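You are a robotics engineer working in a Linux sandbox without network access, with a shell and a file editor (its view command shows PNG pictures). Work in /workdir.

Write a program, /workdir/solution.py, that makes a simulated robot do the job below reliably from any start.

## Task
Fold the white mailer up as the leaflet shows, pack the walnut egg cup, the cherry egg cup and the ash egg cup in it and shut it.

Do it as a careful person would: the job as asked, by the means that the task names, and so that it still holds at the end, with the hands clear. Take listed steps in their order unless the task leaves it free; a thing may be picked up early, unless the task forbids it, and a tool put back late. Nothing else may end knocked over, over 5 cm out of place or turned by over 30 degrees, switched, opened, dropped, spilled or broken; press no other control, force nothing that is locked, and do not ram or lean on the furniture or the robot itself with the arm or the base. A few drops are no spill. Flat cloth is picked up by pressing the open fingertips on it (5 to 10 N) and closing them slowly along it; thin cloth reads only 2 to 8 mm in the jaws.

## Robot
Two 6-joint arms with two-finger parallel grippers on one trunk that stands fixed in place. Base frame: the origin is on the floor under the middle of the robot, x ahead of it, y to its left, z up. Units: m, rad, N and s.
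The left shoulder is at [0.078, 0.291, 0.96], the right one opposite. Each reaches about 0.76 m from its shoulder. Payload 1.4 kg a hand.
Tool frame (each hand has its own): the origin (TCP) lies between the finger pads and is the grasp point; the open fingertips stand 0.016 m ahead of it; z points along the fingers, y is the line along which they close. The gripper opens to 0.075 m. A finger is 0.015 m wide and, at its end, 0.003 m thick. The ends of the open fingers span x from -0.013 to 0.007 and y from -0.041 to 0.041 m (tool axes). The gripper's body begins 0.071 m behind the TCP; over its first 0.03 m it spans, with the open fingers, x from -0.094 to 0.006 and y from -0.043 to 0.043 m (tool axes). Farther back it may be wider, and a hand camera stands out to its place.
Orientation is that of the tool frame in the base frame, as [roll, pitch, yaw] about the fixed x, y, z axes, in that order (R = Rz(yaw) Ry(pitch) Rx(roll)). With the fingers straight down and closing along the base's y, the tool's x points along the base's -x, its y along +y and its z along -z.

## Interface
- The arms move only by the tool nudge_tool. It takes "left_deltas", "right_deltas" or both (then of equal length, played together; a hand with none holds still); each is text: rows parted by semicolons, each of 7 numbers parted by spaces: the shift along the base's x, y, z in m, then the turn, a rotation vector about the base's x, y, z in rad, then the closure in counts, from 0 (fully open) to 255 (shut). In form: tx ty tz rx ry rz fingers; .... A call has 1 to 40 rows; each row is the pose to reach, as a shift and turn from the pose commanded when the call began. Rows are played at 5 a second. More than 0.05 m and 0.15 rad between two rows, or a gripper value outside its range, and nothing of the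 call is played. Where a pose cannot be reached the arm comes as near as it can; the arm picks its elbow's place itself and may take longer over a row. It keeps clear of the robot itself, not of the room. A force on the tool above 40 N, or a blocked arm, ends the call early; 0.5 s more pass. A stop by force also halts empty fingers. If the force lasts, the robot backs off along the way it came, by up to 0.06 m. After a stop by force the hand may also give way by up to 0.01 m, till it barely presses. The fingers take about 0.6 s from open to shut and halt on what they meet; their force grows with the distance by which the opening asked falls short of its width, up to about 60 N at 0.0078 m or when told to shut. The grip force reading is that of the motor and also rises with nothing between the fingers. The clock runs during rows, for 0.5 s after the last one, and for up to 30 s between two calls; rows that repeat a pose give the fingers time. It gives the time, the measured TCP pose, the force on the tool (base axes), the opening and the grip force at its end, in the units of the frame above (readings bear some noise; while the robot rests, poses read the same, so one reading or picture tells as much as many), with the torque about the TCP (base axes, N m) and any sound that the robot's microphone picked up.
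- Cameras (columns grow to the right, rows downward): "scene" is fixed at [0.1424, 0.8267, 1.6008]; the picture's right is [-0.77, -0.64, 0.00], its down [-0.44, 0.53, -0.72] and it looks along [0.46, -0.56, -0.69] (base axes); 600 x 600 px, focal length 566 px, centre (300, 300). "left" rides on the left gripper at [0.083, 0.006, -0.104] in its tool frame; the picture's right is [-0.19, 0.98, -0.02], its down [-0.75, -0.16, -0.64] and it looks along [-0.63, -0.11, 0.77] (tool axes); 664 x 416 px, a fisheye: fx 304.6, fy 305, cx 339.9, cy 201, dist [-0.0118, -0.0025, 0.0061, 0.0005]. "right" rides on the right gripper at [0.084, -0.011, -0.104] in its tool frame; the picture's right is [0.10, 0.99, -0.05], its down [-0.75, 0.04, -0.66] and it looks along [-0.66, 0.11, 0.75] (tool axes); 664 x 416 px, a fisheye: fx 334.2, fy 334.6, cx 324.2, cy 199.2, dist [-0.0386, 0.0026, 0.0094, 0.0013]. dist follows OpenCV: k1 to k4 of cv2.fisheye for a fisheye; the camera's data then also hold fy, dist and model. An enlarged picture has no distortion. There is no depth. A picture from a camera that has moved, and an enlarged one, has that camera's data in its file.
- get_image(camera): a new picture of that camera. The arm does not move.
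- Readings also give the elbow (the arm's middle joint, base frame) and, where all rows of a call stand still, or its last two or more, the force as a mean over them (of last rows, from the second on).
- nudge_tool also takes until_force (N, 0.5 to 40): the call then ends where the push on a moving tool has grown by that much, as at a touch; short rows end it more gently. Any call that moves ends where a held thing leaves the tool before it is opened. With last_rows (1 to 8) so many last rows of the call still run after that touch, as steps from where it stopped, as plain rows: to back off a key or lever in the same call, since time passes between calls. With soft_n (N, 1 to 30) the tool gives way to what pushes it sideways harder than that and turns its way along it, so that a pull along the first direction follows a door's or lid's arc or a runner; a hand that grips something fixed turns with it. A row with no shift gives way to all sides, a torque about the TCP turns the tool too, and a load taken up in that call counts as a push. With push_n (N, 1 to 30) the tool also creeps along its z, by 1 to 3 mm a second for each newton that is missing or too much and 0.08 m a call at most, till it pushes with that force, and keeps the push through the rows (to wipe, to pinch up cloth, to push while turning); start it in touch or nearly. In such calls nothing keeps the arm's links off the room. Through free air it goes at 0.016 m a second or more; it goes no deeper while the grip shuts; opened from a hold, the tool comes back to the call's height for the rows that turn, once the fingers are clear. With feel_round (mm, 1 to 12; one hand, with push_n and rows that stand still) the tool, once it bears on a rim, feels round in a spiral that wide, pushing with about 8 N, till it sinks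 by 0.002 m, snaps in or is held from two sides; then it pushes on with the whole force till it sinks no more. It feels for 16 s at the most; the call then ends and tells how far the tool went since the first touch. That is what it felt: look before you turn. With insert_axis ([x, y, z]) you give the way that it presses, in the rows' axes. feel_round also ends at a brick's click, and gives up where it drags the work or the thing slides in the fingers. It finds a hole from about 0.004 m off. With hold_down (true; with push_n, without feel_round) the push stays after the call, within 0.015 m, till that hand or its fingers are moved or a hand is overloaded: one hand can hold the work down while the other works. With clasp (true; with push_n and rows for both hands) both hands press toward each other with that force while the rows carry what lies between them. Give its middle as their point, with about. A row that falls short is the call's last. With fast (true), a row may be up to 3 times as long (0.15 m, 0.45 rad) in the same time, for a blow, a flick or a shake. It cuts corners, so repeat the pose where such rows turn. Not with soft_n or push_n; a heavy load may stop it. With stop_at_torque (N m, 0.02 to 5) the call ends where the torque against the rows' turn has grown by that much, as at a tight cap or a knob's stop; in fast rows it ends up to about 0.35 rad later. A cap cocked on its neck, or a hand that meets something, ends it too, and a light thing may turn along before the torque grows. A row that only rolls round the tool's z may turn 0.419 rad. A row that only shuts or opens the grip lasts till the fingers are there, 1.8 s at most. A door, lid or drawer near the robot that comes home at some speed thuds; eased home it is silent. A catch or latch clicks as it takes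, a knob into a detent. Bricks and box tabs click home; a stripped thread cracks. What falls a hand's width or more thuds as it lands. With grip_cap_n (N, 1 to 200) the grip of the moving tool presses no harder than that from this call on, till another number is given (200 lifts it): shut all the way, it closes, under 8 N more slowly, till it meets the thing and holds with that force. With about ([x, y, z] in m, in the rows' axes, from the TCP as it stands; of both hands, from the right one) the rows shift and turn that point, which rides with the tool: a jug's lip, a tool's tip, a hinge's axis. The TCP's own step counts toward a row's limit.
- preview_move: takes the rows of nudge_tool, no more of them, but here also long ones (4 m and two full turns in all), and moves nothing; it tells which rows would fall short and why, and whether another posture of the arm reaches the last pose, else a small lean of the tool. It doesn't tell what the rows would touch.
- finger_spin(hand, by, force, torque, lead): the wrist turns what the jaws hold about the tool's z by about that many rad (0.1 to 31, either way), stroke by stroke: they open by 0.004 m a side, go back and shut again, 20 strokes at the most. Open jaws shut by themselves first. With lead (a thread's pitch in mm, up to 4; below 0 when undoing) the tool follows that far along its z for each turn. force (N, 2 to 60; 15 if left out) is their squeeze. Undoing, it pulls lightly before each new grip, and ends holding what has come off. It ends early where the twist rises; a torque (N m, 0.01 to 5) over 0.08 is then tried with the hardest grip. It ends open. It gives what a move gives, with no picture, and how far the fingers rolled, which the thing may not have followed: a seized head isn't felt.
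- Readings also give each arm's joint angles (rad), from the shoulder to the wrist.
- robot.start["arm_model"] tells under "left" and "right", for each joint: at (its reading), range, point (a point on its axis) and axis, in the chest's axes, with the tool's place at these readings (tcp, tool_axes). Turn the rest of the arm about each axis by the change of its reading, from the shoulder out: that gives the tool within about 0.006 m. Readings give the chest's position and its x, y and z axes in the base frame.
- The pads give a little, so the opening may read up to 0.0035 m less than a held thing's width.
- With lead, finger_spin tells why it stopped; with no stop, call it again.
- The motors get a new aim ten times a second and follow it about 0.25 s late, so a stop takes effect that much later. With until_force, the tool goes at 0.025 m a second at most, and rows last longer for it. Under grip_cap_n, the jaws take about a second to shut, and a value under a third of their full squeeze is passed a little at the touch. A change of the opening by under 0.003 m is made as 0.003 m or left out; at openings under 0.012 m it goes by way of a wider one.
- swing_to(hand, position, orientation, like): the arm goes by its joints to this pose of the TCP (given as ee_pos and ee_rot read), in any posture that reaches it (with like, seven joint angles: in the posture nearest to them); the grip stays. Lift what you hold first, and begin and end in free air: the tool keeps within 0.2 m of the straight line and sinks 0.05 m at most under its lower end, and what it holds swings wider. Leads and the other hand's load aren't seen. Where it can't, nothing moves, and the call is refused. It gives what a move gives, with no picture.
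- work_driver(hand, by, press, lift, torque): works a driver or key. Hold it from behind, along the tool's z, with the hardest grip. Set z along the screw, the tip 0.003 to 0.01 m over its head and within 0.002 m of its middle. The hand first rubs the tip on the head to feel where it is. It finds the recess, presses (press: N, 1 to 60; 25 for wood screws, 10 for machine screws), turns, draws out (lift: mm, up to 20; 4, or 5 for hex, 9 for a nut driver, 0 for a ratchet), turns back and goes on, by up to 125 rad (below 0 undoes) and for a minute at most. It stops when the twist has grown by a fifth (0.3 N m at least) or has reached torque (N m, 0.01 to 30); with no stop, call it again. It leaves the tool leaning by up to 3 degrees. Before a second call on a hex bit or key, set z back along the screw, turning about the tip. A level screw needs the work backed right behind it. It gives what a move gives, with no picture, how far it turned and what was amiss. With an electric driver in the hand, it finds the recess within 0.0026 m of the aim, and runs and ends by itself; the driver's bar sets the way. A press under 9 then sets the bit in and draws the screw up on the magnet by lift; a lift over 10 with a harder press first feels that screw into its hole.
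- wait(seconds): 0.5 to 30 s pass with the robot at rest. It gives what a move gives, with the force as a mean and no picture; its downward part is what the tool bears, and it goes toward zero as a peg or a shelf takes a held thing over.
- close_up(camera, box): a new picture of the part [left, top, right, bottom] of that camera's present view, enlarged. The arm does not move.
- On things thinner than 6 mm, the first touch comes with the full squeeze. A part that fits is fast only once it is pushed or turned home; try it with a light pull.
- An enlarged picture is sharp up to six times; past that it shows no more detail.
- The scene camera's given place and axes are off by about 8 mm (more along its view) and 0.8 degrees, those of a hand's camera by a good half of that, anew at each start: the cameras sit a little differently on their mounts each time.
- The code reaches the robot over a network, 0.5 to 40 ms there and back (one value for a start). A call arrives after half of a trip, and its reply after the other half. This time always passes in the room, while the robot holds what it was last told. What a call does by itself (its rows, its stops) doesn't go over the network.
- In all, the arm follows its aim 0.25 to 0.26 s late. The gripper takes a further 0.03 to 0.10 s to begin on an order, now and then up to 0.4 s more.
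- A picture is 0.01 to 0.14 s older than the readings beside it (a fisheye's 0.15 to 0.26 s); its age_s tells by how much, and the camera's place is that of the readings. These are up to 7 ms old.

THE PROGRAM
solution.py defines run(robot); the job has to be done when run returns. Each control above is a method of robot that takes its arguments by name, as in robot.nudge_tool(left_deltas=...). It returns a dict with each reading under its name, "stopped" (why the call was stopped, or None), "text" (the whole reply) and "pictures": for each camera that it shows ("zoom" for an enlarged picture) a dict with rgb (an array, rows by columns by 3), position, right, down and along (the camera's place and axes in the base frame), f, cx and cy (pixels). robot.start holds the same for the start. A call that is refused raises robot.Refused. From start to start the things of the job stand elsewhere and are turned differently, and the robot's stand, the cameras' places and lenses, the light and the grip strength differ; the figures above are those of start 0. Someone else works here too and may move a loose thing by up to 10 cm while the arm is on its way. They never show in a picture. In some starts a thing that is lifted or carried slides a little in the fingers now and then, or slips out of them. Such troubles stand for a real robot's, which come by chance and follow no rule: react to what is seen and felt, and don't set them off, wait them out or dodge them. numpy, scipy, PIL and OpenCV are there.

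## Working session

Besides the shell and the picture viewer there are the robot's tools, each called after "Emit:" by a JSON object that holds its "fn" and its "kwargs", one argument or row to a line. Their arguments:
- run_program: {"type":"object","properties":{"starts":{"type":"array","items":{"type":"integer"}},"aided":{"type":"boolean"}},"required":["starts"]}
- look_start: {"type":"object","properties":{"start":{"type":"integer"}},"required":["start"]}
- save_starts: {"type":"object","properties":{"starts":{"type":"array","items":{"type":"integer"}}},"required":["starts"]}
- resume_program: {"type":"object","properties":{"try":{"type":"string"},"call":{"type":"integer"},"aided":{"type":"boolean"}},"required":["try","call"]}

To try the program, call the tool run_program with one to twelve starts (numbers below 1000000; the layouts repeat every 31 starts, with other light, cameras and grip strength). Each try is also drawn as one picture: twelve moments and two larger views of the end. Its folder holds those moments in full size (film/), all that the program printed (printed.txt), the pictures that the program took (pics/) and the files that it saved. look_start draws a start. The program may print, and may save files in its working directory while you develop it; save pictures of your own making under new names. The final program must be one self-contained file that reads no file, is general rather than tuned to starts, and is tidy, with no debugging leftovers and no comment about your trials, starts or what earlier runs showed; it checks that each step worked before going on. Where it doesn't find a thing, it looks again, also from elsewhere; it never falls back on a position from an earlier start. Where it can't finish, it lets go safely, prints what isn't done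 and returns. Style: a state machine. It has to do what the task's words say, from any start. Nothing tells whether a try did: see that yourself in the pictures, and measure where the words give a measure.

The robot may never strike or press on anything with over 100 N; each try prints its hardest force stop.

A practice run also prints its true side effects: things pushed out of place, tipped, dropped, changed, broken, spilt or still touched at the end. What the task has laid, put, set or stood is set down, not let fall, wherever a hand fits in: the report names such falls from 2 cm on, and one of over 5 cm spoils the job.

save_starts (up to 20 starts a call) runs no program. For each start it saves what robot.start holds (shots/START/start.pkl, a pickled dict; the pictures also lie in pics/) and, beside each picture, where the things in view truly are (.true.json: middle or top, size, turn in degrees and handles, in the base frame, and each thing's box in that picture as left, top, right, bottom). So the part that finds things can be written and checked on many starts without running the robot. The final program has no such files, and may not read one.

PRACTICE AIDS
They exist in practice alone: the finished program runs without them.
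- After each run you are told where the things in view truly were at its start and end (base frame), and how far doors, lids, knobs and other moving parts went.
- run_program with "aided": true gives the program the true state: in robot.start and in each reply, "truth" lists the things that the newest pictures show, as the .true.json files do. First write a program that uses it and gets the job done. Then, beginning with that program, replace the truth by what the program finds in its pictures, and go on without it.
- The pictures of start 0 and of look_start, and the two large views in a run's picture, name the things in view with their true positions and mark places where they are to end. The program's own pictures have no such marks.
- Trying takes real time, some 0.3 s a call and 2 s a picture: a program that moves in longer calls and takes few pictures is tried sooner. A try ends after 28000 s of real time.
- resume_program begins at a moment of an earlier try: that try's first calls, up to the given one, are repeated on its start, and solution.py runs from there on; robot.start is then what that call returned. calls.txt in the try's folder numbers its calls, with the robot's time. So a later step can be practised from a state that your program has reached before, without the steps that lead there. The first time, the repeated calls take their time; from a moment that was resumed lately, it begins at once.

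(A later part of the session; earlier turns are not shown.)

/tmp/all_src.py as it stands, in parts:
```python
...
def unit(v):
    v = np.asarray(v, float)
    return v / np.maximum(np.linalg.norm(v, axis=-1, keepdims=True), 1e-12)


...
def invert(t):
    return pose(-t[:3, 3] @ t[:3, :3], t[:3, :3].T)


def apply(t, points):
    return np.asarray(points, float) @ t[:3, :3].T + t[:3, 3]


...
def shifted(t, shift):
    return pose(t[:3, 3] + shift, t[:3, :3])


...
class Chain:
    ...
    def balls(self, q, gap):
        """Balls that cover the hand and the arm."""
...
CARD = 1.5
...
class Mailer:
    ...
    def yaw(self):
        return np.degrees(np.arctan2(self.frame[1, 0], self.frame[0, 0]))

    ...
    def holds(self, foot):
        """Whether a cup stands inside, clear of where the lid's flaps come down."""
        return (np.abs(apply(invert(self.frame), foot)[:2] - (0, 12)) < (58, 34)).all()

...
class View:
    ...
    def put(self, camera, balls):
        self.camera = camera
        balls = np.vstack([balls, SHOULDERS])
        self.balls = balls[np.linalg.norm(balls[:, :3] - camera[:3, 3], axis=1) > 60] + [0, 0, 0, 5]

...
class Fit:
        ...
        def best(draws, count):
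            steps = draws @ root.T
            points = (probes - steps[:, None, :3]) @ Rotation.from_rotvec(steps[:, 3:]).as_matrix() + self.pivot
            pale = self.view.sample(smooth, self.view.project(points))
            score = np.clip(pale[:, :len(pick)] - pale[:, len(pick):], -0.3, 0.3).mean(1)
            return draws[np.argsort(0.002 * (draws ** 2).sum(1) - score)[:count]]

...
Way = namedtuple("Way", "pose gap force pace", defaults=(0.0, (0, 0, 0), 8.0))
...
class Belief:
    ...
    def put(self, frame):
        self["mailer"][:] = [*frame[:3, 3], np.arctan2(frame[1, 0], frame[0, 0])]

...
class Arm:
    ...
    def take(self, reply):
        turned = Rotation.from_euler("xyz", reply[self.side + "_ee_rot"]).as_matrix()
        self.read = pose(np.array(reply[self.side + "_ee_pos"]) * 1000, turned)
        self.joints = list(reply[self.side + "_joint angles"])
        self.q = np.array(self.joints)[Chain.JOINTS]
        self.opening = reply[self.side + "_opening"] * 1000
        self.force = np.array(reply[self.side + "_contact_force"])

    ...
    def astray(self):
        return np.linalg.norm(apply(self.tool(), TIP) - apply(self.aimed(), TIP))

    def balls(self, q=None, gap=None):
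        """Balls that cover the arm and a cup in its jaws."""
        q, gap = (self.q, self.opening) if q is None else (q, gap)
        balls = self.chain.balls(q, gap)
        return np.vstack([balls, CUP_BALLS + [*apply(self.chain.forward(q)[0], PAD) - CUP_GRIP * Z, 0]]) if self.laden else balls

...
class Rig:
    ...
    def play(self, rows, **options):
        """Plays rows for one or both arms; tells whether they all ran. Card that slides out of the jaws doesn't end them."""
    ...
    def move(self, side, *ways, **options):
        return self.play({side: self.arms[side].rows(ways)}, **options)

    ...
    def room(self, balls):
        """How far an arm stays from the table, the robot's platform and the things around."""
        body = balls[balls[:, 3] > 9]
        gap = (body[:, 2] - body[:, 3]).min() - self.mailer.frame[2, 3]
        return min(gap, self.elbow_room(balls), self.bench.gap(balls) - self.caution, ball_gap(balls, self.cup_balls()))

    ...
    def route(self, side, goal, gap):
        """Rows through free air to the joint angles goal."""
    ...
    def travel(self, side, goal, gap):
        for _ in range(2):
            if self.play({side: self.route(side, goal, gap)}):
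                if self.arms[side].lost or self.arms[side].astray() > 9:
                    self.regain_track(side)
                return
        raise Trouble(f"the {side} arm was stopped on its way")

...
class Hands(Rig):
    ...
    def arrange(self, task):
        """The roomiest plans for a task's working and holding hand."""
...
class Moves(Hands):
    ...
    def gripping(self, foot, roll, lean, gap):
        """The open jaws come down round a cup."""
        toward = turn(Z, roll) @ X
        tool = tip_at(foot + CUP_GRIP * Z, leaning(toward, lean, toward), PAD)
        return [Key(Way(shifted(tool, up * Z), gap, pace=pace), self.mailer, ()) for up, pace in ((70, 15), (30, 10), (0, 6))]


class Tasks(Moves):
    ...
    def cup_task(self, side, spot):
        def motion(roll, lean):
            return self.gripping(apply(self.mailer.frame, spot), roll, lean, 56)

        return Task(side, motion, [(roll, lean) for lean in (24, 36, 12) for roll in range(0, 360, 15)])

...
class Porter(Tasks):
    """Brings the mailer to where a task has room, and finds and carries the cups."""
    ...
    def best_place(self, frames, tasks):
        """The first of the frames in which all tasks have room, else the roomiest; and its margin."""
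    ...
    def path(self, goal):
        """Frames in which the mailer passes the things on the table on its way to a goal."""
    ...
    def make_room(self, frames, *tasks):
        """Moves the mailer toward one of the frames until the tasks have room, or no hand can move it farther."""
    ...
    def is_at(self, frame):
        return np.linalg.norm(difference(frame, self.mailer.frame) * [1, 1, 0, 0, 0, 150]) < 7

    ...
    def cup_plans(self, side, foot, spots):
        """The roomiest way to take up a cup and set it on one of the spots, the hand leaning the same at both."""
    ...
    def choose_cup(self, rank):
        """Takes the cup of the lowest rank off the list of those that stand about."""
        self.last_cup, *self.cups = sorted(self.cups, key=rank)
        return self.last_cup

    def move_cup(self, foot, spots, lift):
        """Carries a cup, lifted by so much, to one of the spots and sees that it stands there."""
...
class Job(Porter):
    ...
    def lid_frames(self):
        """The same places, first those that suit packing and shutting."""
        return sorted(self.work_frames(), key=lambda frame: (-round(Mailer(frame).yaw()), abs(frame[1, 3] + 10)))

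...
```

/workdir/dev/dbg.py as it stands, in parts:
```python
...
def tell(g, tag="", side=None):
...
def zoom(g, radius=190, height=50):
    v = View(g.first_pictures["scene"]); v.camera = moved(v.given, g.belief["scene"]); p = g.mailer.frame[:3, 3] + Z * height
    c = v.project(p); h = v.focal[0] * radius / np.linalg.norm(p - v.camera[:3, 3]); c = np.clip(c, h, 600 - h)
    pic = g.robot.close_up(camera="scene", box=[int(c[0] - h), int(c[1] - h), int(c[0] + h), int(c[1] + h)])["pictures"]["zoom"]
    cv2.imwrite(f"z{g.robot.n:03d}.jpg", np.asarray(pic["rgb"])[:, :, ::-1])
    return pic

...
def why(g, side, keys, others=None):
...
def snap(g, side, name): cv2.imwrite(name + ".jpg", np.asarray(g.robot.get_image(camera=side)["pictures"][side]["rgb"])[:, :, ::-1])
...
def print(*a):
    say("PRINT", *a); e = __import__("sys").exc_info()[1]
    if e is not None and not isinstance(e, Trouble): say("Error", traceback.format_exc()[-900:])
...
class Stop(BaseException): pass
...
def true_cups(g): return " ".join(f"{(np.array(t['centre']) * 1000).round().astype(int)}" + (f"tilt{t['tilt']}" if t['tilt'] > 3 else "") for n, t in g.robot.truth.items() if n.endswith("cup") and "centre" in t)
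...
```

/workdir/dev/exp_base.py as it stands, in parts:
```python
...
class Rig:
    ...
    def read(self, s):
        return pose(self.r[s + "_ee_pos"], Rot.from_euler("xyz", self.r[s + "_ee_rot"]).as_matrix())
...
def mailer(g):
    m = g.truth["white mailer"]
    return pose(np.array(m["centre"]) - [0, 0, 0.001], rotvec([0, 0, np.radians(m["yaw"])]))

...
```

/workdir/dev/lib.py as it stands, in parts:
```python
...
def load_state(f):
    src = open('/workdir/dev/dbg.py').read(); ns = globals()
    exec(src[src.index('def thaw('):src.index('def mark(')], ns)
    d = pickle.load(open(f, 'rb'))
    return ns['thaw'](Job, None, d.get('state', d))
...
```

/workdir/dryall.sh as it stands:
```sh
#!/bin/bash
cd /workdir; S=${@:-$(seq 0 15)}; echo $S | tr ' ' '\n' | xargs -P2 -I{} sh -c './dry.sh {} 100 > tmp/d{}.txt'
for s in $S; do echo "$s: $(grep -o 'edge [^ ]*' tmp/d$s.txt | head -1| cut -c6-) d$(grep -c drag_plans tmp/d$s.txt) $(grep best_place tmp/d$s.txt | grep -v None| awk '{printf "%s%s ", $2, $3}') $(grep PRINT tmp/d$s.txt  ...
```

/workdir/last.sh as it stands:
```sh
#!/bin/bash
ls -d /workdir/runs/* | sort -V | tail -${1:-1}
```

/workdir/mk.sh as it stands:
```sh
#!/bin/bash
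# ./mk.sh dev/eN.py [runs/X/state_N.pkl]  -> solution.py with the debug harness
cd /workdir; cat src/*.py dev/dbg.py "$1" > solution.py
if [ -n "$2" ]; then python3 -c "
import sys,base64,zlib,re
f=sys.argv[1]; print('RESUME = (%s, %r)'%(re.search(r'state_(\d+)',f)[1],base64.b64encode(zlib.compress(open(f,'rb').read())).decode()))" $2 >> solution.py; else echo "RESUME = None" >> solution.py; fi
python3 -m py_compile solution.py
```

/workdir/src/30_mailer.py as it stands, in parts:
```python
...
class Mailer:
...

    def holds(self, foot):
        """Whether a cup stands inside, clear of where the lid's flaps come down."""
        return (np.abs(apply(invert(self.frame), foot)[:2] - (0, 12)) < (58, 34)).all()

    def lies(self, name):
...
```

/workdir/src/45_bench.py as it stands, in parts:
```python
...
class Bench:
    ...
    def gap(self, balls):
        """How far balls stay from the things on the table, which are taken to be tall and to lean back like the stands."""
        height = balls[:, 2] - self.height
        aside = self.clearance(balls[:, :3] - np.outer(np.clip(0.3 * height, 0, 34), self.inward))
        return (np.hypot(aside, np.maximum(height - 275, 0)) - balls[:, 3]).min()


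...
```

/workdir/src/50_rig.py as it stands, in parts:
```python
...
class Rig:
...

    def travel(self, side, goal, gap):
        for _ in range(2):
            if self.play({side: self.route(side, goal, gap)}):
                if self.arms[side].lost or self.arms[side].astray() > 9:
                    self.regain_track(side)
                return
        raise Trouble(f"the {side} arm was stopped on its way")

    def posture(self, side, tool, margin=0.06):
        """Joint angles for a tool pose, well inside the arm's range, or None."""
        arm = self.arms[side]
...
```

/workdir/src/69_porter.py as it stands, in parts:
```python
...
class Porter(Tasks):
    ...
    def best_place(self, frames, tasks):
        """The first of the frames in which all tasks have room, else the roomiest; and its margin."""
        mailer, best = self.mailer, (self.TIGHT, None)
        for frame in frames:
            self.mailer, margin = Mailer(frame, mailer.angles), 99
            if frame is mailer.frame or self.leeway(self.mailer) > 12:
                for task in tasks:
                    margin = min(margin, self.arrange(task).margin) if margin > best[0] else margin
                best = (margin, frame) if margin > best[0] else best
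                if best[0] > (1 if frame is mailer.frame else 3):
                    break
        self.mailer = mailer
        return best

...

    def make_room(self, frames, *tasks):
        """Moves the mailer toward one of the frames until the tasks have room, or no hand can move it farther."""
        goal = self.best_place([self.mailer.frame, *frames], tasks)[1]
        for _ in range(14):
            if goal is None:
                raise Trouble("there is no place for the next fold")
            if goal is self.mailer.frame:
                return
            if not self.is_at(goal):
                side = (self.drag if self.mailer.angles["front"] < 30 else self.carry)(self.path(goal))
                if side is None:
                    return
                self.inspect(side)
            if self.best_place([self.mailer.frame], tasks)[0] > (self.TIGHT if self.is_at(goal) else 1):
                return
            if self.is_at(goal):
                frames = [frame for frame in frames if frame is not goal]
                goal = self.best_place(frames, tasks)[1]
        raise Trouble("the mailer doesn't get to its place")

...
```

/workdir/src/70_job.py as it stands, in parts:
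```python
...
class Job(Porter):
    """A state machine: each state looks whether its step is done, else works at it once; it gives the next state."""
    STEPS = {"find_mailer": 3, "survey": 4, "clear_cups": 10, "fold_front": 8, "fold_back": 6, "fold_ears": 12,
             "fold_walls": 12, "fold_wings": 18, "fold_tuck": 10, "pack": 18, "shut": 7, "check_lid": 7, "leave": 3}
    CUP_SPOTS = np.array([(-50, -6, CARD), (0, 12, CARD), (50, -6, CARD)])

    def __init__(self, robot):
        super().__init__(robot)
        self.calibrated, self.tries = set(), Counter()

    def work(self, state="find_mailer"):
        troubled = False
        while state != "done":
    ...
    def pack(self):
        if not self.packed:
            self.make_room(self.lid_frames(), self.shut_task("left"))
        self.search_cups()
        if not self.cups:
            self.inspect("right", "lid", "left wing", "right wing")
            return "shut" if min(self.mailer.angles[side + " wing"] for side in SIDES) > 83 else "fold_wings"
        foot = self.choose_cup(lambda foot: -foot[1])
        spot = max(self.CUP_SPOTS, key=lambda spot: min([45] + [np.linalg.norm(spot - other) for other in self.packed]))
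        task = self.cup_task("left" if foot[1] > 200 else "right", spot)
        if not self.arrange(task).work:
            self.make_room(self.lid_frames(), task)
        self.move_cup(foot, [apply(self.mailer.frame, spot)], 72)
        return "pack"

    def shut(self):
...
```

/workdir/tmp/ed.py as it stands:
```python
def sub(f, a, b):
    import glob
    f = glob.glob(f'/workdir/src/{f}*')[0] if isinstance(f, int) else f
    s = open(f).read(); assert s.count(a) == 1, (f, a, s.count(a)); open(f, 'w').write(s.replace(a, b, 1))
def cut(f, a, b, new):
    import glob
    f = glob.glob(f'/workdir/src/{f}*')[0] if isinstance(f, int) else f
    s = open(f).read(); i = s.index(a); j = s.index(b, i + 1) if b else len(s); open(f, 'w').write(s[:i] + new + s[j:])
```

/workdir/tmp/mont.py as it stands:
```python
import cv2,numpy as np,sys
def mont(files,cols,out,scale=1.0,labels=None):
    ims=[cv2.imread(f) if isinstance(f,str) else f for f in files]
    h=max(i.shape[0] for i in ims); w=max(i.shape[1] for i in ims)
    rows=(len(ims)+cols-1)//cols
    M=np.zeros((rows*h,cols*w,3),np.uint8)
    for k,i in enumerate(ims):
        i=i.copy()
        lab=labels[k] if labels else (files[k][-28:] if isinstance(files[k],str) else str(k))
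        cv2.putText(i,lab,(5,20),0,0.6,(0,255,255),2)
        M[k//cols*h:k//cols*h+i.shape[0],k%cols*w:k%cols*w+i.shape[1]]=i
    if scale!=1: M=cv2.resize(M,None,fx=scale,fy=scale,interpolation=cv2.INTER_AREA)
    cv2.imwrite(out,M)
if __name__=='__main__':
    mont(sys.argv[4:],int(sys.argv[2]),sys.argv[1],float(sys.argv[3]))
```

```bash
cd /workdir && cat > tmp/e.py <<'EOF'
import sys; sys.path.insert(0,'tmp')
from ed import *
sub(50, '''    def travel(self, side, goal, gap):
        for _ in range(2):
            if self.play({side: self.route(side, goal, gap)}):
                if self.arms[side].lost or self.arms[side].astray() > 9:
''', '''    def travel(self, side, goal, gap):
        """Jaws that are to close do so at once if nothing is between them, else on arriving."""
        arm = self.arms[side]
        jaws = np.vstack([arm.balls(arm.q, width) for width in np.linspace(gap, arm.gap, 5)])
        if gap < arm.gap - 10 and min(self.mailer.gap(jaws), self.room(jaws)) > 10:
            self.play({side: [(arm.aim, gap, arm.push)]})
        for _ in range(2):
            if self.play({side: self.route(side, goal, gap)}):
                if arm.lost or arm.astray() > 9:
''')
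sub(30, '''    def holds(self, foot):
        """Whether a cup stands inside, clear of where the lid's flaps come down."""
        return (np.abs(apply(invert(self.frame), foot)[:2] - (0, 12)) < (58, 34)).all()
''', '''    def holds(self, foot, slack=0):
        """Whether a cup stands inside; without slack, also clear of where the lid's flaps come down."""
        return (np.abs(apply(invert(self.frame), foot)[:2] - (0, 13)) - slack < (56, 31)).all()
''')
sub(70, '[(-50, -6, CARD), (0, 12, CARD), (50, -6, CARD)]', '[(-44, 22, CARD), (0, -5, CARD), (44, 22, CARD)]')
sub(70, '''        spot = max(self.CUP_SPOTS, key=lambda spot: min([45] + [np.linalg.norm(spot - other) for other in self.packed]))
        task = self.cup_task("left" if foot[1] > 200 else "right", spot)
        if not self.arrange(task).work:
            self.make_room(self.lid_frames(), task)
        self.move_cup(foot, [apply(self.mailer.frame, spot)], 72)
        return "pack"
''', '''        spot, crowded = self.cup_spot()
        if self.mailer.holds(foot, 20):
            if crowded or self.cup_plans("right", foot, [apply(self.mailer.frame, spot)]).margin < 2:
                self.packed.append(apply(invert(self.mailer.frame), foot))
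                return "pack"
        else:
            self.make_room(self.lid_frames(), self.cup_task("left" if foot[1] > 200 else "right", spot), enough=self.TIGHT)
        self.move_cup(foot, [apply(self.mailer.frame, spot)], 72)
        return "pack"

    def cup_spot(self):
        """The next free spot in the mailer, shifted away from the cups that stand there; and whether they crowd it."""
        others = self.packed + [apply(invert(self.mailer.frame), foot) for foot in self.cups]
        spot = max(self.CUP_SPOTS, key=lambda spot: min([30] + [np.linalg.norm(spot - other) for other in others]))
        for other in others * 3:
            away = (spot - other) * [1, 1, 0]
            spot = np.clip(spot + unit(away) * max(50 - np.linalg.norm(away), 0), (-50, -9, 0), (50, 27, CARD))
        return spot, any(np.linalg.norm(spot - other) < 46 for other in others)
''')
sub(69, '''    def make_room(self, frames, *tasks):''', '''    def make_room(self, frames, *tasks, enough=1):''')
sub(69, '''        goal = self.best_place([self.mailer.frame, *frames], tasks)[1]
        for _ in range(14):''', '''        if self.best_place([self.mailer.frame], tasks)[0] > enough:
            return
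        goal = self.best_place([self.mailer.frame, *frames], tasks)[1]
        for _ in range(14):''')
sub(69, '''                if best[0] > (1 if frame is mailer.frame else 3):''', '''                if best[0] > 3:''')
sub(69, '''(self.TIGHT if self.is_at(goal) else 1):''', '''(self.TIGHT if self.is_at(goal) else enough):''')
EOF
python3 tmp/e.py; ./mk.sh dev/full.py && ./dryall.sh 0 13; cat src/45_bench.py
```

```text
0: 386,4.2 d1 11(461,170,-86) 13(428,170,-110) 12(483,40,-90) 8(495,0,-62)    406
13: 266,-4.5 d1 11(359,65,-94) 13(325,50,-110) 12(369,40,-90) 8(411,0,-62)    421
# ---------------------------------------------------------------- the table top

CUP_HEIGHT, CUP_GRIP, PAD = 43.0, 33.0, np.array([-6.0, 0, 0])
CUP_BALLS = np.array([[0, 0, 16, 19], [0, 0, 36, 23]])
CELL, CORNER = 5.0, np.array([100.0, -750.0])
CELLS = np.mgrid[0:180, 0:300].transpose(1, 2, 0) * CELL + CORNER


def level(points, height):
    return np.concatenate([points[..., :2], np.full(points.shape[:-1] + (1,), height)], -1)


def find_blank(view, heights):
    """The frame in which the flat blank's outline best fits a view."""
    best, pick = (-1, None), EDGE_CUT & (panel_at(EDGE_POINT + 6 * EDGE_OUT) < 0)
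    for height in heights:
        points = level(CELLS, height)
        pale = cv2.GaussianBlur(np.log(view.sample(view.pale, view.project(points)) + 40), (0, 0), 1.2)
        fall = -np.dstack(np.gradient(pale))
        fall *= view.shows(points)[..., None] / (np.linalg.norm(fall, axis=2, keepdims=True) + 0.03)
        fall = np.pad(fall, ((60, 60), (60, 60), (0, 0))).astype(np.float32)
        for yaw in range(0, 360, 3):
            pattern = np.zeros((121, 121, 2), np.float32)
            cell = np.round(EDGE_POINT[pick] @ turn(Z, yaw).T / CELL).astype(int) + 60
            np.add.at(pattern, (cell[:, 0], cell[:, 1]), (EDGE_OUT[pick] @ turn(Z, yaw).T)[:, :2])
            _, score, _, (column, row) = cv2.minMaxLoc(cv2.matchTemplate(fall, pattern, cv2.TM_CCORR))
            if score / pick.sum() > best[0]:
                best = score / pick.sum(), pose(points[row, column], turn(Z, yaw))
    return best


def from_card(frame, points):
    """How far points on the table are from the flat blank."""
    local = apply(invert(frame), level(points, frame[2, 3]))[..., :2] + MAP_ORIGIN
    cell = np.clip(local, 0, len(BLANK_DISTANCE) - 1)
    return BLANK_DISTANCE[cell[..., 1].astype(int), cell[..., 0].astype(int)] + np.linalg.norm(local - cell, axis=-1)


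class Bench:
    """The table top as some views show it round the flat blank: its near edge and what stands on it."""

    def __init__(self, views, frame):
        self.height = frame[2, 3]
        self.point, self.inward = self.find_edge(views, frame)
        points = level(CELLS, self.height)
        away, inside = from_card(frame, points), self.depth(points) > 15
        bare, seen = np.zeros((2, *away.shape))
        for view in views:
            shown = view.shows(points) & (unit(view.camera[:3, 3] - points)[..., 2] > 0.4)
            rgb = np.log(view.sample(cv2.GaussianBlur(view.rgb, (0, 0), 1), view.project(points)) + 8)
            around, card = shown & inside & (away > 10) & (away < 90), shown & (away == 0)
            if around.sum() > 200 and card.sum() > 100:
                tint = rgb[..., :2] - rgb[..., 2:]
                wood, white = np.median(tint[around], 0), np.median(tint[card], 0)
                bare += shown & ((tint - white) @ (wood - white) > 0.62 * (wood - white) @ (wood - white))
                seen += shown
        taken = ndimage.binary_opening((bare < 0.3 * seen) & inside & (away > 12), iterations=2)
        parts = ndimage.label(taken)[0]
        weight = np.where(self.depth(points) > 90, 1, 0.25)  # The arms and their shadows darken the strip along the edge.
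        self.taken = (np.bincount(parts.ravel(), weight.ravel()) * CELL ** 2 > 6000)[parts] & taken
        self.free = ndimage.distance_transform_edt(~self.taken) * CELL

    def find_edge(self, views, frame):
        xs, ys = np.arange(150, 600, 1.5), np.arange(-450, 650, 6.0)
        points = level(np.dstack(np.meshgrid(xs, ys, indexing="ij")), self.height)
        steps, off_card = np.zeros(points.shape[:2]), from_card(frame, points) > 12
        for view in views:
            bright = np.log(view.sample(view.rgb[..., 0], view.project(points)) + 10)
            outer, inner, farther = (np.roll(bright, k, 0) for k in (2, -2, -24))
            step = np.clip(inner - outer, -0.12, 0.12) - np.clip(farther - inner - 0.12, 0, 0.12)
            steps += step * (view.shows(points) & view.shows(points - 36 * X) & off_card & np.roll(off_card, -24, 0))
        best = -np.inf, None, None
        for slope in np.arange(-0.35, 0.35, 0.004):
            rows = np.arange(len(xs) - 30)[:, None] + np.round(slope * ys / 1.5).astype(int)
            score = (steps[np.clip(rows, 0, len(xs) - 1), np.arange(len(ys))] * (rows > 2) * (rows < len(xs) - 25)).sum(1)
            score[xs[:-30] + slope * frame[1, 3] > frame[0, 3] - 30] = -np.inf
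            if score.max() > best[0]:
                best = score.max(), np.array([xs[score.argmax()], 0, self.height]), unit([1, -slope, 0])
        return best[1:]

    def depth(self, points):
        """How far points lie behind the near edge."""
        return (points[..., :2] - self.point[:2]) @ self.inward[:2]

    def clearance(self, points):
        cell = np.clip(np.round((points[..., :2] - CORNER) / CELL), 0, np.array(self.free.shape) - 1).astype(int)
        return self.free[cell[..., 0], cell[..., 1]]

    def gap(self, balls):
        """How far balls stay from the things on the table, which are taken to be tall and to lean back like the stands."""
        height = balls[:, 2] - self.height
        aside = self.clearance(balls[:, :3] - np.outer(np.clip(0.3 * height, 0, 34), self.inward))
        return (np.hypot(aside, np.maximum(height - 275, 0)) - balls[:, 3]).min()


def find_cups(views, bench, low, high):
    """Upright cups between two corners, found by their round rims: (clearness, foot), the clearest first."""
    cell = 1.25
    points = level(np.mgrid[low[0]:high[0]:cell, low[1]:high[1]:cell].transpose(1, 2, 0), bench.height + CUP_HEIGHT)
    offset = cell * (np.arange(-19, 20)[:, None] + 1j * np.arange(-19, 20))
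    rings = [np.exp(-((abs(offset) - radius) / 2.2) ** 4) for radius in (17, 18.5, 20)]
    total, seen = np.zeros(points.shape[:2]), np.zeros(points.shape[:2])
    for view in views:
        coarse = points[::4, ::4]
        shown = view.shows(coarse) & (unit(view.camera[:3, 3] - coarse)[..., 2] > 0.45)
        shown = cv2.resize(shown.astype(np.float32), points.shape[1::-1])
        rgb = np.log(view.sample(view.soft, view.project(points)) + 15)
        dx, dy = (ndimage.gaussian_filter(rgb, (0.8, 0.8, 0), order) for order in ((1, 0, 0), (0, 1, 0)))
        grain = ((dx + 1j * dy) ** 2).sum(2)
        grain *= shown / (abs(grain) + 0.003)
        scores = [signal.fftconvolve(grain, ring * np.exp(-2j * np.angle(offset)) / ring.sum(), "same").real for ring in rings]
        weight = np.clip(2 * cv2.blur(shown, (33, 33)) - 1, 0, 1)
        total += weight * ndimage.maximum_filter(np.max(scores, 0), 7 if len(views) > 1 else 1)
        seen += weight
    score = cv2.GaussianBlur(total / np.maximum(seen, 0.8), (0, 0), 1)
    score *= (bench.depth(points) > 0) & (bench.clearance(points) > 0)
    peaks = np.argwhere((score == ndimage.maximum_filter(score, 45)) & (score > 0.15))
    return sorted(((score[i, j], points[i, j] - CUP_HEIGHT * Z) for i, j in peaks), key=lambda cup: -cup[0])
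```

```bash
cd /workdir && for r in 070_start13 072_start41 073_start65; do grep -a -B3 -A6 "no egg cup" runs/$r/out.txt | cut -c1-150 | grep -v "look"; echo; done; grep -a -h "thud" runs/0[78]*/out.txt | cut -c1-150 | sort | uniq -c | head; grep -a -h -o "held thing left.\{0,20\}" runs/082*/out.txt | wc -l; for d in runs/07[23]_start* runs/082_start*; do awk -v d=$d '/MARK/{s=$3} /held thing left/{print s}' $d/out.txt; done | sort | uniq -c
```

```text
  move_cup -> [[397, -398]] true [ 393 -401  768] [ 310 -228  768] [ 390 -217  768] 15s
-- clear_cups 43
   cups 45 [0.81, 0.22]
PRINT clear_cups: no egg cup is in the jaws
   cups 54 [0.85, 0.84, 0.82, 0.34]
  search_cups [[394, -398], [324, -298], [388, -214]] true [ 393 -401  768] [ 325 -300  768] [ 390 -217  768] edge 273,-4.5 2s
-- clear_cups 54
   cups 56 [0.84]

  move_cup -> [[412, -401]] true [ 415 -398  771] [496 -89 771] [403 -73 771] 23s
-- clear_cups 44
   cups 47 [0.8]
PRINT clear_cups: no egg cup is in the jaws
   cups 56 [0.81, 0.36, 0.34, 0.33]
   cups 58 [0.74, 0.4, 0.3, 0.28]
   cups 60 [0.8, 0.35, 0.34, 0.29]
   cups 62 [0.71, 0.32, 0.32, 0.31]

  search_cups [[570, -86], [485, -194], [456, -130]] true [571 -83 766] [ 485 -192  766] [ 455 -127  766] edge 326,6.7 7s
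=== MARK clear_cups t=0 real=104 call 34
   cups 36 [0.77, 0.19]
PRINT clear_cups: no egg cup is in the jaws
   cups 45 [0.76, 0.53, 0.45, 0.37]
  search_cups [[570, -86], [456, -130], [554, -265]] true [571 -83 766] [ 560 -259  766] [ 455 -127  766] edge 326,6.7 4s
-- clear_cups 45
   cups 47 [0.79]

37
      1 fold_tuck
     89 fold_walls
      3 fold_wings
```

```bash
cd /workdir && ./mk.sh dev/full.py runs/082_start106/state_365.pkl
```

```text
(no output)
```

Emit:
{"fn": "resume_program", "kwargs": {
  "try": "082_start106",
  "call": 365,
  "aided": true
}}

```text
start 106: the program ran to its end; ended at 1466 s after 90 calls; force stops 1, the hardest at 40 N; side effects: cherry egg cup was let fall 2 cm into its place; picture: runs/083_start106/film.png
truly, at the start (base frame, m): white mailer middle [0.41, 0.018, 0.746], turned -72.0 degrees; walnut egg cup middle [0.436, -0.306, 0.768], turned -77.0 degrees; white mailer inside top [0.414, 0.019, 0.747], turned -72.0 degrees; cherry egg cup middle [0.31, -0.228, 0.768], turned -109.0 degrees; ash egg cup middle [0.39, -0.217, 0.768], turned -77.0 degrees; white mailer left front ear middle [0.295, 0.101, 0.746], turned to -0.0 degrees (shut 90.0, open 0.0); white mailer front wall middle [0.329, -0.008, 0.746], turned to 0.0 degrees (shut 90.0, open 0.0); white mailer left outer wall middle [0.374, 0.13, 0.746], turned to 0.0 degrees (shut 90.0, open 0.0); white mailer left wall top middle [0.365, 0.158, 0.746], turned to 0.0 degrees (shut 90.0, open 0.0); white mailer left inner wall middle [0.356, 0.186, 0.746], turned to 0.0 degrees (shut 90.0, open 0.0); white mailer right front ear middle [0.365, -0.116, 0.746], turned to -0.0 degrees (shut 90.0, open 0.0); white mailer right inner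 wall middle [0.464, -0.15, 0.746], turned to 0.0 degrees (shut 90.0, open 0.0); white mailer right wall top middle [0.455, -0.122, 0.746], turned to 0.0 degrees (shut 90.0, open 0.0); white mailer left back ear middle [0.455, 0.152, 0.746], turned to 0.0 degrees (shut 90.0, open 0.0); white mailer right outer wall middle [0.446, -0.094, 0.746], turned to 0.0 degrees (shut 90.0, open 0.0); white mailer back wall middle [0.491, 0.044, 0.746], turned to -0.0 degrees (shut 90.0, open 0.0)
truly, at the end (base frame, m): white mailer middle [0.414, 0.007, 0.746], turned -63.0 degrees; walnut egg cup middle [0.404, 0.047, 0.77], turned 47.0 degrees; cherry egg cup middle [0.444, -0.016, 0.77], turned -62.0 degrees; ash egg cup middle [0.403, -0.003, 0.77], turned -100.0 degrees
truly, parts that move: white mailer left front ear turns from 90 (shut) to 0 (open) degrees: -0 at the start, -73.5 to 148.5 on the way, 89.5 at the end; white mailer front wall turns from 90 (shut) to 0 (open) degrees: 0 at the start, 0 to 161.5 on the way, 89.1 at the end; white mailer left outer wall turns from 90 (shut) to 0 (open) degrees: 0 at the start, 0 to 90.5 on the way, 89.5 at the end; white mailer left wall top turns from 90 (shut) to 0 (open) degrees: 0 at the start, 0 to 102.9 on the way, 86.7 at the end; white mailer left inner wall turns from 90 (shut) to 0 (open) degrees: 0 at the start, 0 to 100.1 on the way, 92.5 at the end; white mailer right front ear turns from 90 (shut) to 0 (open) degrees: -0 at the start, -73.5 to 154.7 on the way, 89.5 at the end; white mailer right inner wall turns from 90 (shut) to 0 (open) degrees: 0 at the start, 0 to 105.8 on the way, 90.8 at the end; white mailer right wall top turns from 90 (shut) to 0 (open) degrees: 0 at the start, 0 to 100.5 on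 the way, 88.4 at the end
```

```bash
cd /workdir && grep -av "look" $(./last.sh)/out.txt | cut -c1-150; grep -a look $(./last.sh)/out.txt | tail -2
```

```text
-- pack 365
  best_place -3 None 0s
  best_place 9 (398,0,-62) 0s
  carry right (398,0,-62) 22s
  search_cups [[312, -401], [399, -399], [481, -402]] true [ 326 -342  768] [ 308 -401  768] [ 483 -395  768] edge 273,-4.5 0s
   cups 378 [0.38]
PRINT pack: an egg cup isn't where it should be
   cups 386 [0.85, 0.44, 0.38, 0.37]
  search_cups [[312, -401], [481, -402], [326, -340]] true [ 326 -342  768] [ 308 -401  768] [ 483 -395  768] edge 273,-4.5 4s
-- pack 386
  search_cups [[312, -401], [481, -402], [326, -340]] true [ 326 -342  768] [ 308 -401  768] [ 483 -395  768] edge 273,-4.5 0s
   cups 388 [0.76, 0.31]
   cups 397 [0.74, 0.2, 0.18, 0.17]
  move_cup -> [[481, -402], [-42, 20]] true [398  37 770] [ 317 -414  768] [ 483 -395  768] 24s
-- pack 397
  search_cups [[312, -401], [481, -402]] true [398  37 770] [ 317 -414  768] [ 483 -395  768] edge 273,-4.5 0s
   cups 399 [0.73]
PRINT pack: an egg cup isn't where it should be
   cups 405 [0.75, 0.32, 0.29, 0.29]
  search_cups [[481, -402], [317, -414]] true [398  37 770] [ 317 -414  768] [ 483 -395  768] edge 273,-4.5 5s
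-- pack 405
  search_cups [[481, -402], [317, -414]] true [398  37 770] [ 317 -414  768] [ 483 -395  768] edge 273,-4.5 0s
   cups 407 [0.7, 0.21, 0.16]
   cups 416 [0.79, 0.4, 0.17]
  move_cup -> [[317, -414], [-42, 20], [3, -10]] true [398  41 770] [ 317 -414  768] [398 -11 770] 22s
-- pack 416
  search_cups [[317, -414]] true [398  41 770] [ 317 -414  768] [398 -11 770] edge 273,-4.5 0s
   cups 419 [0.69]
   cups 428 [0.68, 0.27, 0.17]
  move_cup -> [[-42, 20], [3, -10], [38, 29]] true [401  46 770] [441 -18 770] [399  -5 770] 26s
-- pack 428
  search_cups [] true [401  46 770] [441 -18 770] [399  -5 770] edge 273,-4.5 0s
=== MARK shut t=0 real=1656 call 433
   astray 3 o=35
   astray 5 o=35
   astray 4 o=36
=== MARK check_lid t=1447 real=1762 call 450
=== MARK leave t=0 real=1766 call 453
PRINT The mailer is folded, packed and shut.
=== MARK end call 455
[441] look l 0.81x325 0.2s box=[415   8 746],-63,0 est=[411.   10.1 746. ],-63.5  lw=95/95
[453] look l 0.90x505 0.1s box=[414   7 746],-63,0 est=[413.2  11.6 745.8],-62.8  front=89/90 back=91/90 lid=91/95 tuck=89/90 lw=95/90 rw=?/90
```

```bash
cd /workdir && d=$(./last.sh); awk '/-- pack 405/{p=1} /MARK shut/{p=0} p' $d/out.txt | cut -c1-150; sed -n '/^4[12][0-9] /p' $d/calls.txt | tr '\n' ';'; cat > tmp/q.py <<'EOF'
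exec(open('dev/lib.py').read())
for n in (386,405,416):
    g=load_state(f'runs/083_start106/state_{n}.pkl')
    foot=g.choose_cup(lambda f:-f[1]); spot,c=g.cup_spot(); m,take,put=g.cup_plans('right',foot,[apply(g.mailer.frame,spot)])
    print(spot,c,m,take.option[1:],why(g,'right',g.gripping(*take.option)),put.option[1:],why(g,'right',g.gripping(*put.option)),g.mailer.yaw())
EOF
python3 tmp/q.py; ls $d | grep "[vc]4[12].*jpg" | tr '\n' ' '; python3 tmp/mont.py tmp/m.png 2 0.9 $d/c388.jpg $d/c419.jpg $d/v425r.jpg $d/c428.jpg
```

```text
-- pack 405
  search_cups [[481, -402], [317, -414]] true [398  37 770] [ 317 -414  768] [ 483 -395  768] edge 273,-4.5 0s
   cups 407 [0.7, 0.21, 0.16]
[413] look r 0.80x240 0.4s box=[405   0 746],-66,0 est=[403.4   4.6 745.9],-65.3 
   cups 416 [0.79, 0.4, 0.17]
  move_cup -> [[317, -414], [-42, 20], [3, -10]] true [398  41 770] [ 317 -414  768] [398 -11 770] 22s
-- pack 416
  search_cups [[317, -414]] true [398  41 770] [ 317 -414  768] [398 -11 770] edge 273,-4.5 0s
   cups 419 [0.69]
[425] look r 0.71x289 0.9s box=[405   0 746],-66,0 est=[404.4   4.6 745.9],-65.4 
   cups 428 [0.68, 0.27, 0.17]
  move_cup -> [[-42, 20], [3, -10], [38, 29]] true [401  46 770] [441 -18 770] [399  -5 770] 26s
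-- pack 428
  search_cups [] true [401  46 770] [441 -18 770] [399  -5 770] edge 273,-4.5 0s
[430] look r 0.82x705 0.3s box=[410   6 746],-63,0 est=[405.9   6.5 745.9],-63.2 
[433] look r 0.85x464 0.1s box=[410   6 746],-63,0 est=[408.9   7.1 745.7],-62.8  lw=?/97
410 1310.2 s nudge_tool;411 1314.7 s nudge_tool;412 1315.5 s nudge_tool;413 1315.5 s get_image;414 1318.6 s nudge_tool;415 1322.5 s nudge_tool;416 1322.5 s get_image;417 1331.4 s nudge_tool;418 1332.5 s nudge_tool;419 1332.5 s get_image;420 1335.2 s nudge_tool;421 1337.0 s nudge_tool;422 1339.3 s nudge_tool;423 1343.6 s nudge_tool;424 1344.3 s nudge_tool;425 1344.3 s get_image;426 1348.0 s nudge_tool;427 1352.3 s nudge_tool;428 1352.3 s get_image;429 1356.7 s nudge_tool;[-44.   22.    1.5] False 5.773563718062139 (120, 36, 75.0) cups 43, cups 17, cups 12 (240, 36, 56) card 10, card 10, card 6 -62.63261651417792
[ 0.8  -5.47  1.5 ] False 9.621879642152049 (180, 24, 75.0) things 50, things 49, cups 34 (255, 24, 56) card 20, card 22, card 10 -65.24743322358155
[44.  22.   1.5] False 6.210422779802993 (135, 36, 75.0) plat 30, plat 30, plat 30 (165, 36, 56) card 6, card 10, card 6 -65.32703904739667
c416.jpg c419.jpg c428.jpg v413r.jpg v425r.jpg 
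```

View /workdir/tmp/m.png

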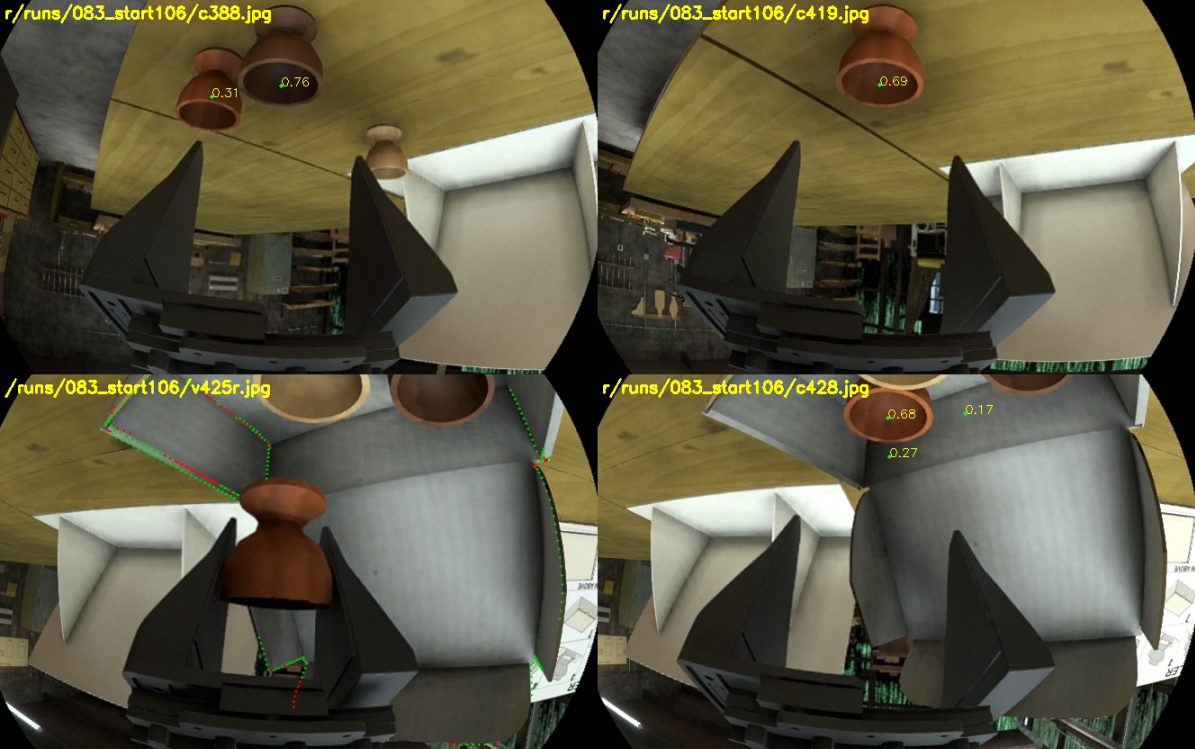

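```bash
cd /workdir && cat > dev/t.py <<'EOF'
exec(open("/workdir/dev/full.py").read()) if False else None
EOF
cat dev/full.py > dev/t.py; cat >> dev/t.py <<'EOF'
def set_down(self, side, tool):
    arm = self.arms[side]
    for k, w in enumerate([Way(shifted(tool, 45 * Z), pace=10), Way(shifted(tool, 30 * Z), pace=10), Way(shifted(tool, 15 * Z), pace=10), Way(tool, pace=5), Way(tool, force=-3 * Z)]):
        self.move(side, w); zoom(self, 130); tell(self, f"down{k} " + true_cups(self), side); snap(self, side, f"s{k}")
    raise Stop()
Porter.set_down = set_down
EOF
./mk.sh dev/t.py runs/083_start106/state_416.pkl; sed -n 1,45p src/20_chain.py
```

```text
# ---------------------------------------------------------------- the arms' build

TIP, WRIST = np.array([0, 0, 16.0]), np.array([-44.5, 0, -166])
OPEN = 75.0
FINGER = 10.5
PLATFORM = 165, 900
SHOULDERS = np.array([[85, s * 291, z, 55] for s in (-1, 1) for z in (920, 980)])


def finger_skin():
    """Points on the outside of the shut fingers (tool frame)."""
    z = np.arange(-70, 16.1, 2)
    slant = np.interp(z, [-53, -47, -40, -30, 16], [-94, -70, -55, -45, -6])
    half = np.interp(z, [-57, -35, -12, 16], [26, 17, 7, 1.8])
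    return np.vstack([np.column_stack([6 + k * (slant - 6), s * half, z]) for k in (0, 0.33, 0.67, 1) for s in (-1, 1)])


FINGER_SKIN = finger_skin()


def hand_balls(gap):
    """Balls (x, y, z, radius; tool frame) that cover a hand whose jaws stand gap apart."""
    balls = [(-44.5, 0, z, 32) for z in (-110, -135, -160, -185)]
    balls += [(x, y, -83, 14) for x in (-84, -57, -30, -4) for y in (-32, 0, 32)]
    balls += [(-84, 0, -102, 16), (85, 0, -120, 20)] + [(x, 0, -122, 11) for x in (0, 20, 40, 60)]
    for x, z, r in ((4, 14, 2), (-5, 14, 2), (4, 8, 2), (-10, 8, 2), (3, 2, 3), (-14, 2, 3), (3, -4, 3), (-19, -4, 3),
                    (2, -12, 4), (-11, -12, 4), (-24, -12, 4), (0, -24, 6.5), (-16, -24, 6.5), (-31, -24, 6.5),
                    (-3, -40, 10), (-22, -40, 10), (-42, -40, 10),
                    (-6, -60, 13), (-32, -60, 13), (-58, -58, 13), (-82, -63, 13)):
        balls += [(x, s * (gap / 2 + r - 0.5), z, r) for s in (-1, 1)]
    return np.array(balls, float)


def ball_gap(a, b):
    square = (a[:, :3] ** 2).sum(1)[:, None] + (b[:, :3] ** 2).sum(1) - 2 * a[:, :3] @ b[:, :3].T
    return float((np.sqrt(np.maximum(square, 0)) - a[:, None, 3] - b[:, 3]).min(initial=999))


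class Chain:
    """One arm's kinematics in the base frame."""
    JOINTS = [0, 1, 3, 4, 5, 6]

    def __init__(self, start, side):
        model = start["arm_model"][side]
        chest = pose(np.array(start["chest position"]) * 1000, np.array(start["chest axes"]).T)
```

Emit:
{"fn": "resume_program", "kwargs": {
  "try": "083_start106",
  "call": 416,
  "aided": true
}}

```text
start 106: the program ran to its end; ended at 1351 s after 24 calls; force stops 0; side effects: order cup1 is still touched; picture: runs/084_start106/film.png
truly, at the start (base frame, m): white mailer middle [0.41, 0.018, 0.746], turned -72.0 degrees; walnut egg cup middle [0.436, -0.306, 0.768], turned -77.0 degrees; white mailer inside top [0.414, 0.019, 0.747], turned -72.0 degrees; cherry egg cup middle [0.31, -0.228, 0.768], turned -109.0 degrees; ash egg cup middle [0.39, -0.217, 0.768], turned -77.0 degrees; white mailer left front ear middle [0.295, 0.101, 0.746], turned to -0.0 degrees (shut 90.0, open 0.0); white mailer front wall middle [0.329, -0.008, 0.746], turned to 0.0 degrees (shut 90.0, open 0.0); white mailer left outer wall middle [0.374, 0.13, 0.746], turned to 0.0 degrees (shut 90.0, open 0.0); white mailer left wall top middle [0.365, 0.158, 0.746], turned to 0.0 degrees (shut 90.0, open 0.0); white mailer left inner wall middle [0.356, 0.186, 0.746], turned to 0.0 degrees (shut 90.0, open 0.0); white mailer right front ear middle [0.365, -0.116, 0.746], turned to -0.0 degrees (shut 90.0, open 0.0); white mailer right inner wall middle [0.464, -0.15, 0.746], turned to 0.0 degrees (shut 90.0, open 0.0); white mailer right wall top middle [0.455, -0.122, 0.746], turned to 0.0 degrees (shut 90.0, open 0.0); white mailer left back ear middle [0.455, 0.152, 0.746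], turned to 0.0 degrees (shut 90.0, open 0.0); white mailer right outer wall middle [0.446, -0.094, 0.746], turned to 0.0 degrees (shut 90.0, open 0.0); white mailer back wall middle [0.491, 0.044, 0.746], turned to -0.0 degrees (shut 90.0, open 0.0)
truly, at the end (base frame, m): white mailer middle [0.408, 0.001, 0.746], turned -65.0 degrees; walnut egg cup middle [0.4, 0.042, 0.77], turned 46.0 degrees; cherry egg cup middle [0.431, -0.027, 0.77], turned -57.0 degrees; ash egg cup middle [0.382, 0.002, 0.77], turned -113.0 degrees; white mailer right inner wall middle [0.444, -0.076, 0.774], turned to 90.8 degrees (shut 90.0, open 0.0); white mailer right outer wall middle [0.446, -0.081, 0.773], turned to 89.5 degrees (shut 90.0, open 0.0); white mailer right wall top middle [0.445, -0.079, 0.8], turned to 88.4 degrees (shut 90.0, open 0.0); white mailer back wall middle [0.461, 0.026, 0.773], turned to 89.1 degrees (shut 90.0, open 0.0); white mailer right front ear middle [0.416, -0.093, 0.772], turned to 89.5 degrees (shut 90.0, open 0.0); white mailer front wall middle [0.355, -0.024, 0.773], turned to 90.0 degrees (shut 90.0, open 0.0); white mailer right lid wing middle [0.505, -0.042, 0.862], turned to 95.9 degrees (shut 90.0, open 0.0); white mailer lid middle [0.486, 0.038, 0.851], turned to -26.7 degrees (shut 90.0, open 0.0); white mailer left inner wall middle [0.371, 0.079, 0.774], turned to 92.6 degrees (shut 90.0, open 0.0); white mailer left back ear middle [0.4, 0.096, 0.772], turned to 89.5 degrees (shut 90.0, open 0.0); white mailer left outer wall middle [0.369, 0.084, 0.773], turned to 89.5 degrees (shut 90.0, open 0.0); white mailer left wall top middle [0.37, 0.082, 0.8], turned to 86.7 degrees (shut 90.0, open 0.0)
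truly, parts that move: white mailer left front ear turns from 90 (shut) to 0 (open) degrees: -0 at the start, -0 to -0 on the way, -0 at the end; white mailer front wall turns from 90 (shut) to 0 (open) degrees: 0 at the start, 0 to 91.4 on the way, 90 at the end; white mailer left outer wall turns from 90 (shut) to 0 (open) degrees: 0 at the start, 0 to 89.5 on the way, 89.5 at the end; white mailer left wall top turns from 90 (shut) to 0 (open) degrees: 0 at the start, 0 to 86.7 on the way, 86.7 at the end; white mailer left inner wall turns from 90 (shut) to 0 (open) degrees: 0 at the start, 0 to 92.6 on the way, 92.6 at the end; white mailer right front ear turns from 90 (shut) to 0 (open) degrees: -0 at the start, -0 to 89.5 on the way, 89.5 at the end; white mailer right inner wall turns from 90 (shut) to 0 (open) degrees: 0 at the start, 0 to 90.8 on the way, 90.8 at the end; white mailer right wall top turns from 90 (shut) to 0 (open) degrees: 0 at the start, 0 to 88.4 on the way, 88.4 at the end
```

```bash
cd /workdir && d=$(./last.sh); cut -c1-220 $d/out.txt; python3 tmp/mont.py tmp/m.png 3 0.6 $d/s1.jpg $d/s2.jpg $d/s4.jpg $(ls $d/z*.jpg | sed -n '2p;3p;5p')
```

```text
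-- pack 416
  search_cups [[317, -414]] true [398  41 770] [398 -11 770] edge 273,-4.5 0s
   cups 419 [0.68]
[425] look r 0.71x280 1.1s box=[405   0 746],-66,0 est=[404.7   4.8 745.9],-65.5 
[427] down0 [398  41 770] [398 -11 770] [433 -25 819] r tip=[45.5 24.7 62.9] aim=[46.9 25.5 63. ] F=[ 0. -0. -0.] o=40 box=[405   0 746],-66,0 
[430] down1 [398  41 770] [402 -10 773]tilt10 [441 -23 816] r tip=[46.6 33.  59.5] aim=[46.9 25.5 48. ] F=[ 0. -1.  2.] o=40 box=[405   0 746],-66,0 
[433] down2 [400  42 770] [390  -1 776]tilt25 [436 -28 790] r tip=[49.9 26.8 33.7] aim=[46.9 25.5 33. ] F=[-0. -0. -1.] o=40 box=[408   1 746],-65,0  lid=-27
[436] down3 [400  42 770] [382   2 770] [434 -26 774] r tip=[47.5 25.1 17.6] aim=[46.9 25.5 18. ] F=[ 0. -0.  0.] o=40 box=[408   1 746],-65,0 
[439] down4 [400  42 770] [382   2 770] [431 -27 770] r tip=[46.2 21.5 13. ] aim=[46.9 25.5 18. ] F=[ 1. -2.  3.] o=40 box=[408   1 746],-65,0 
=== MARK end call 440
```

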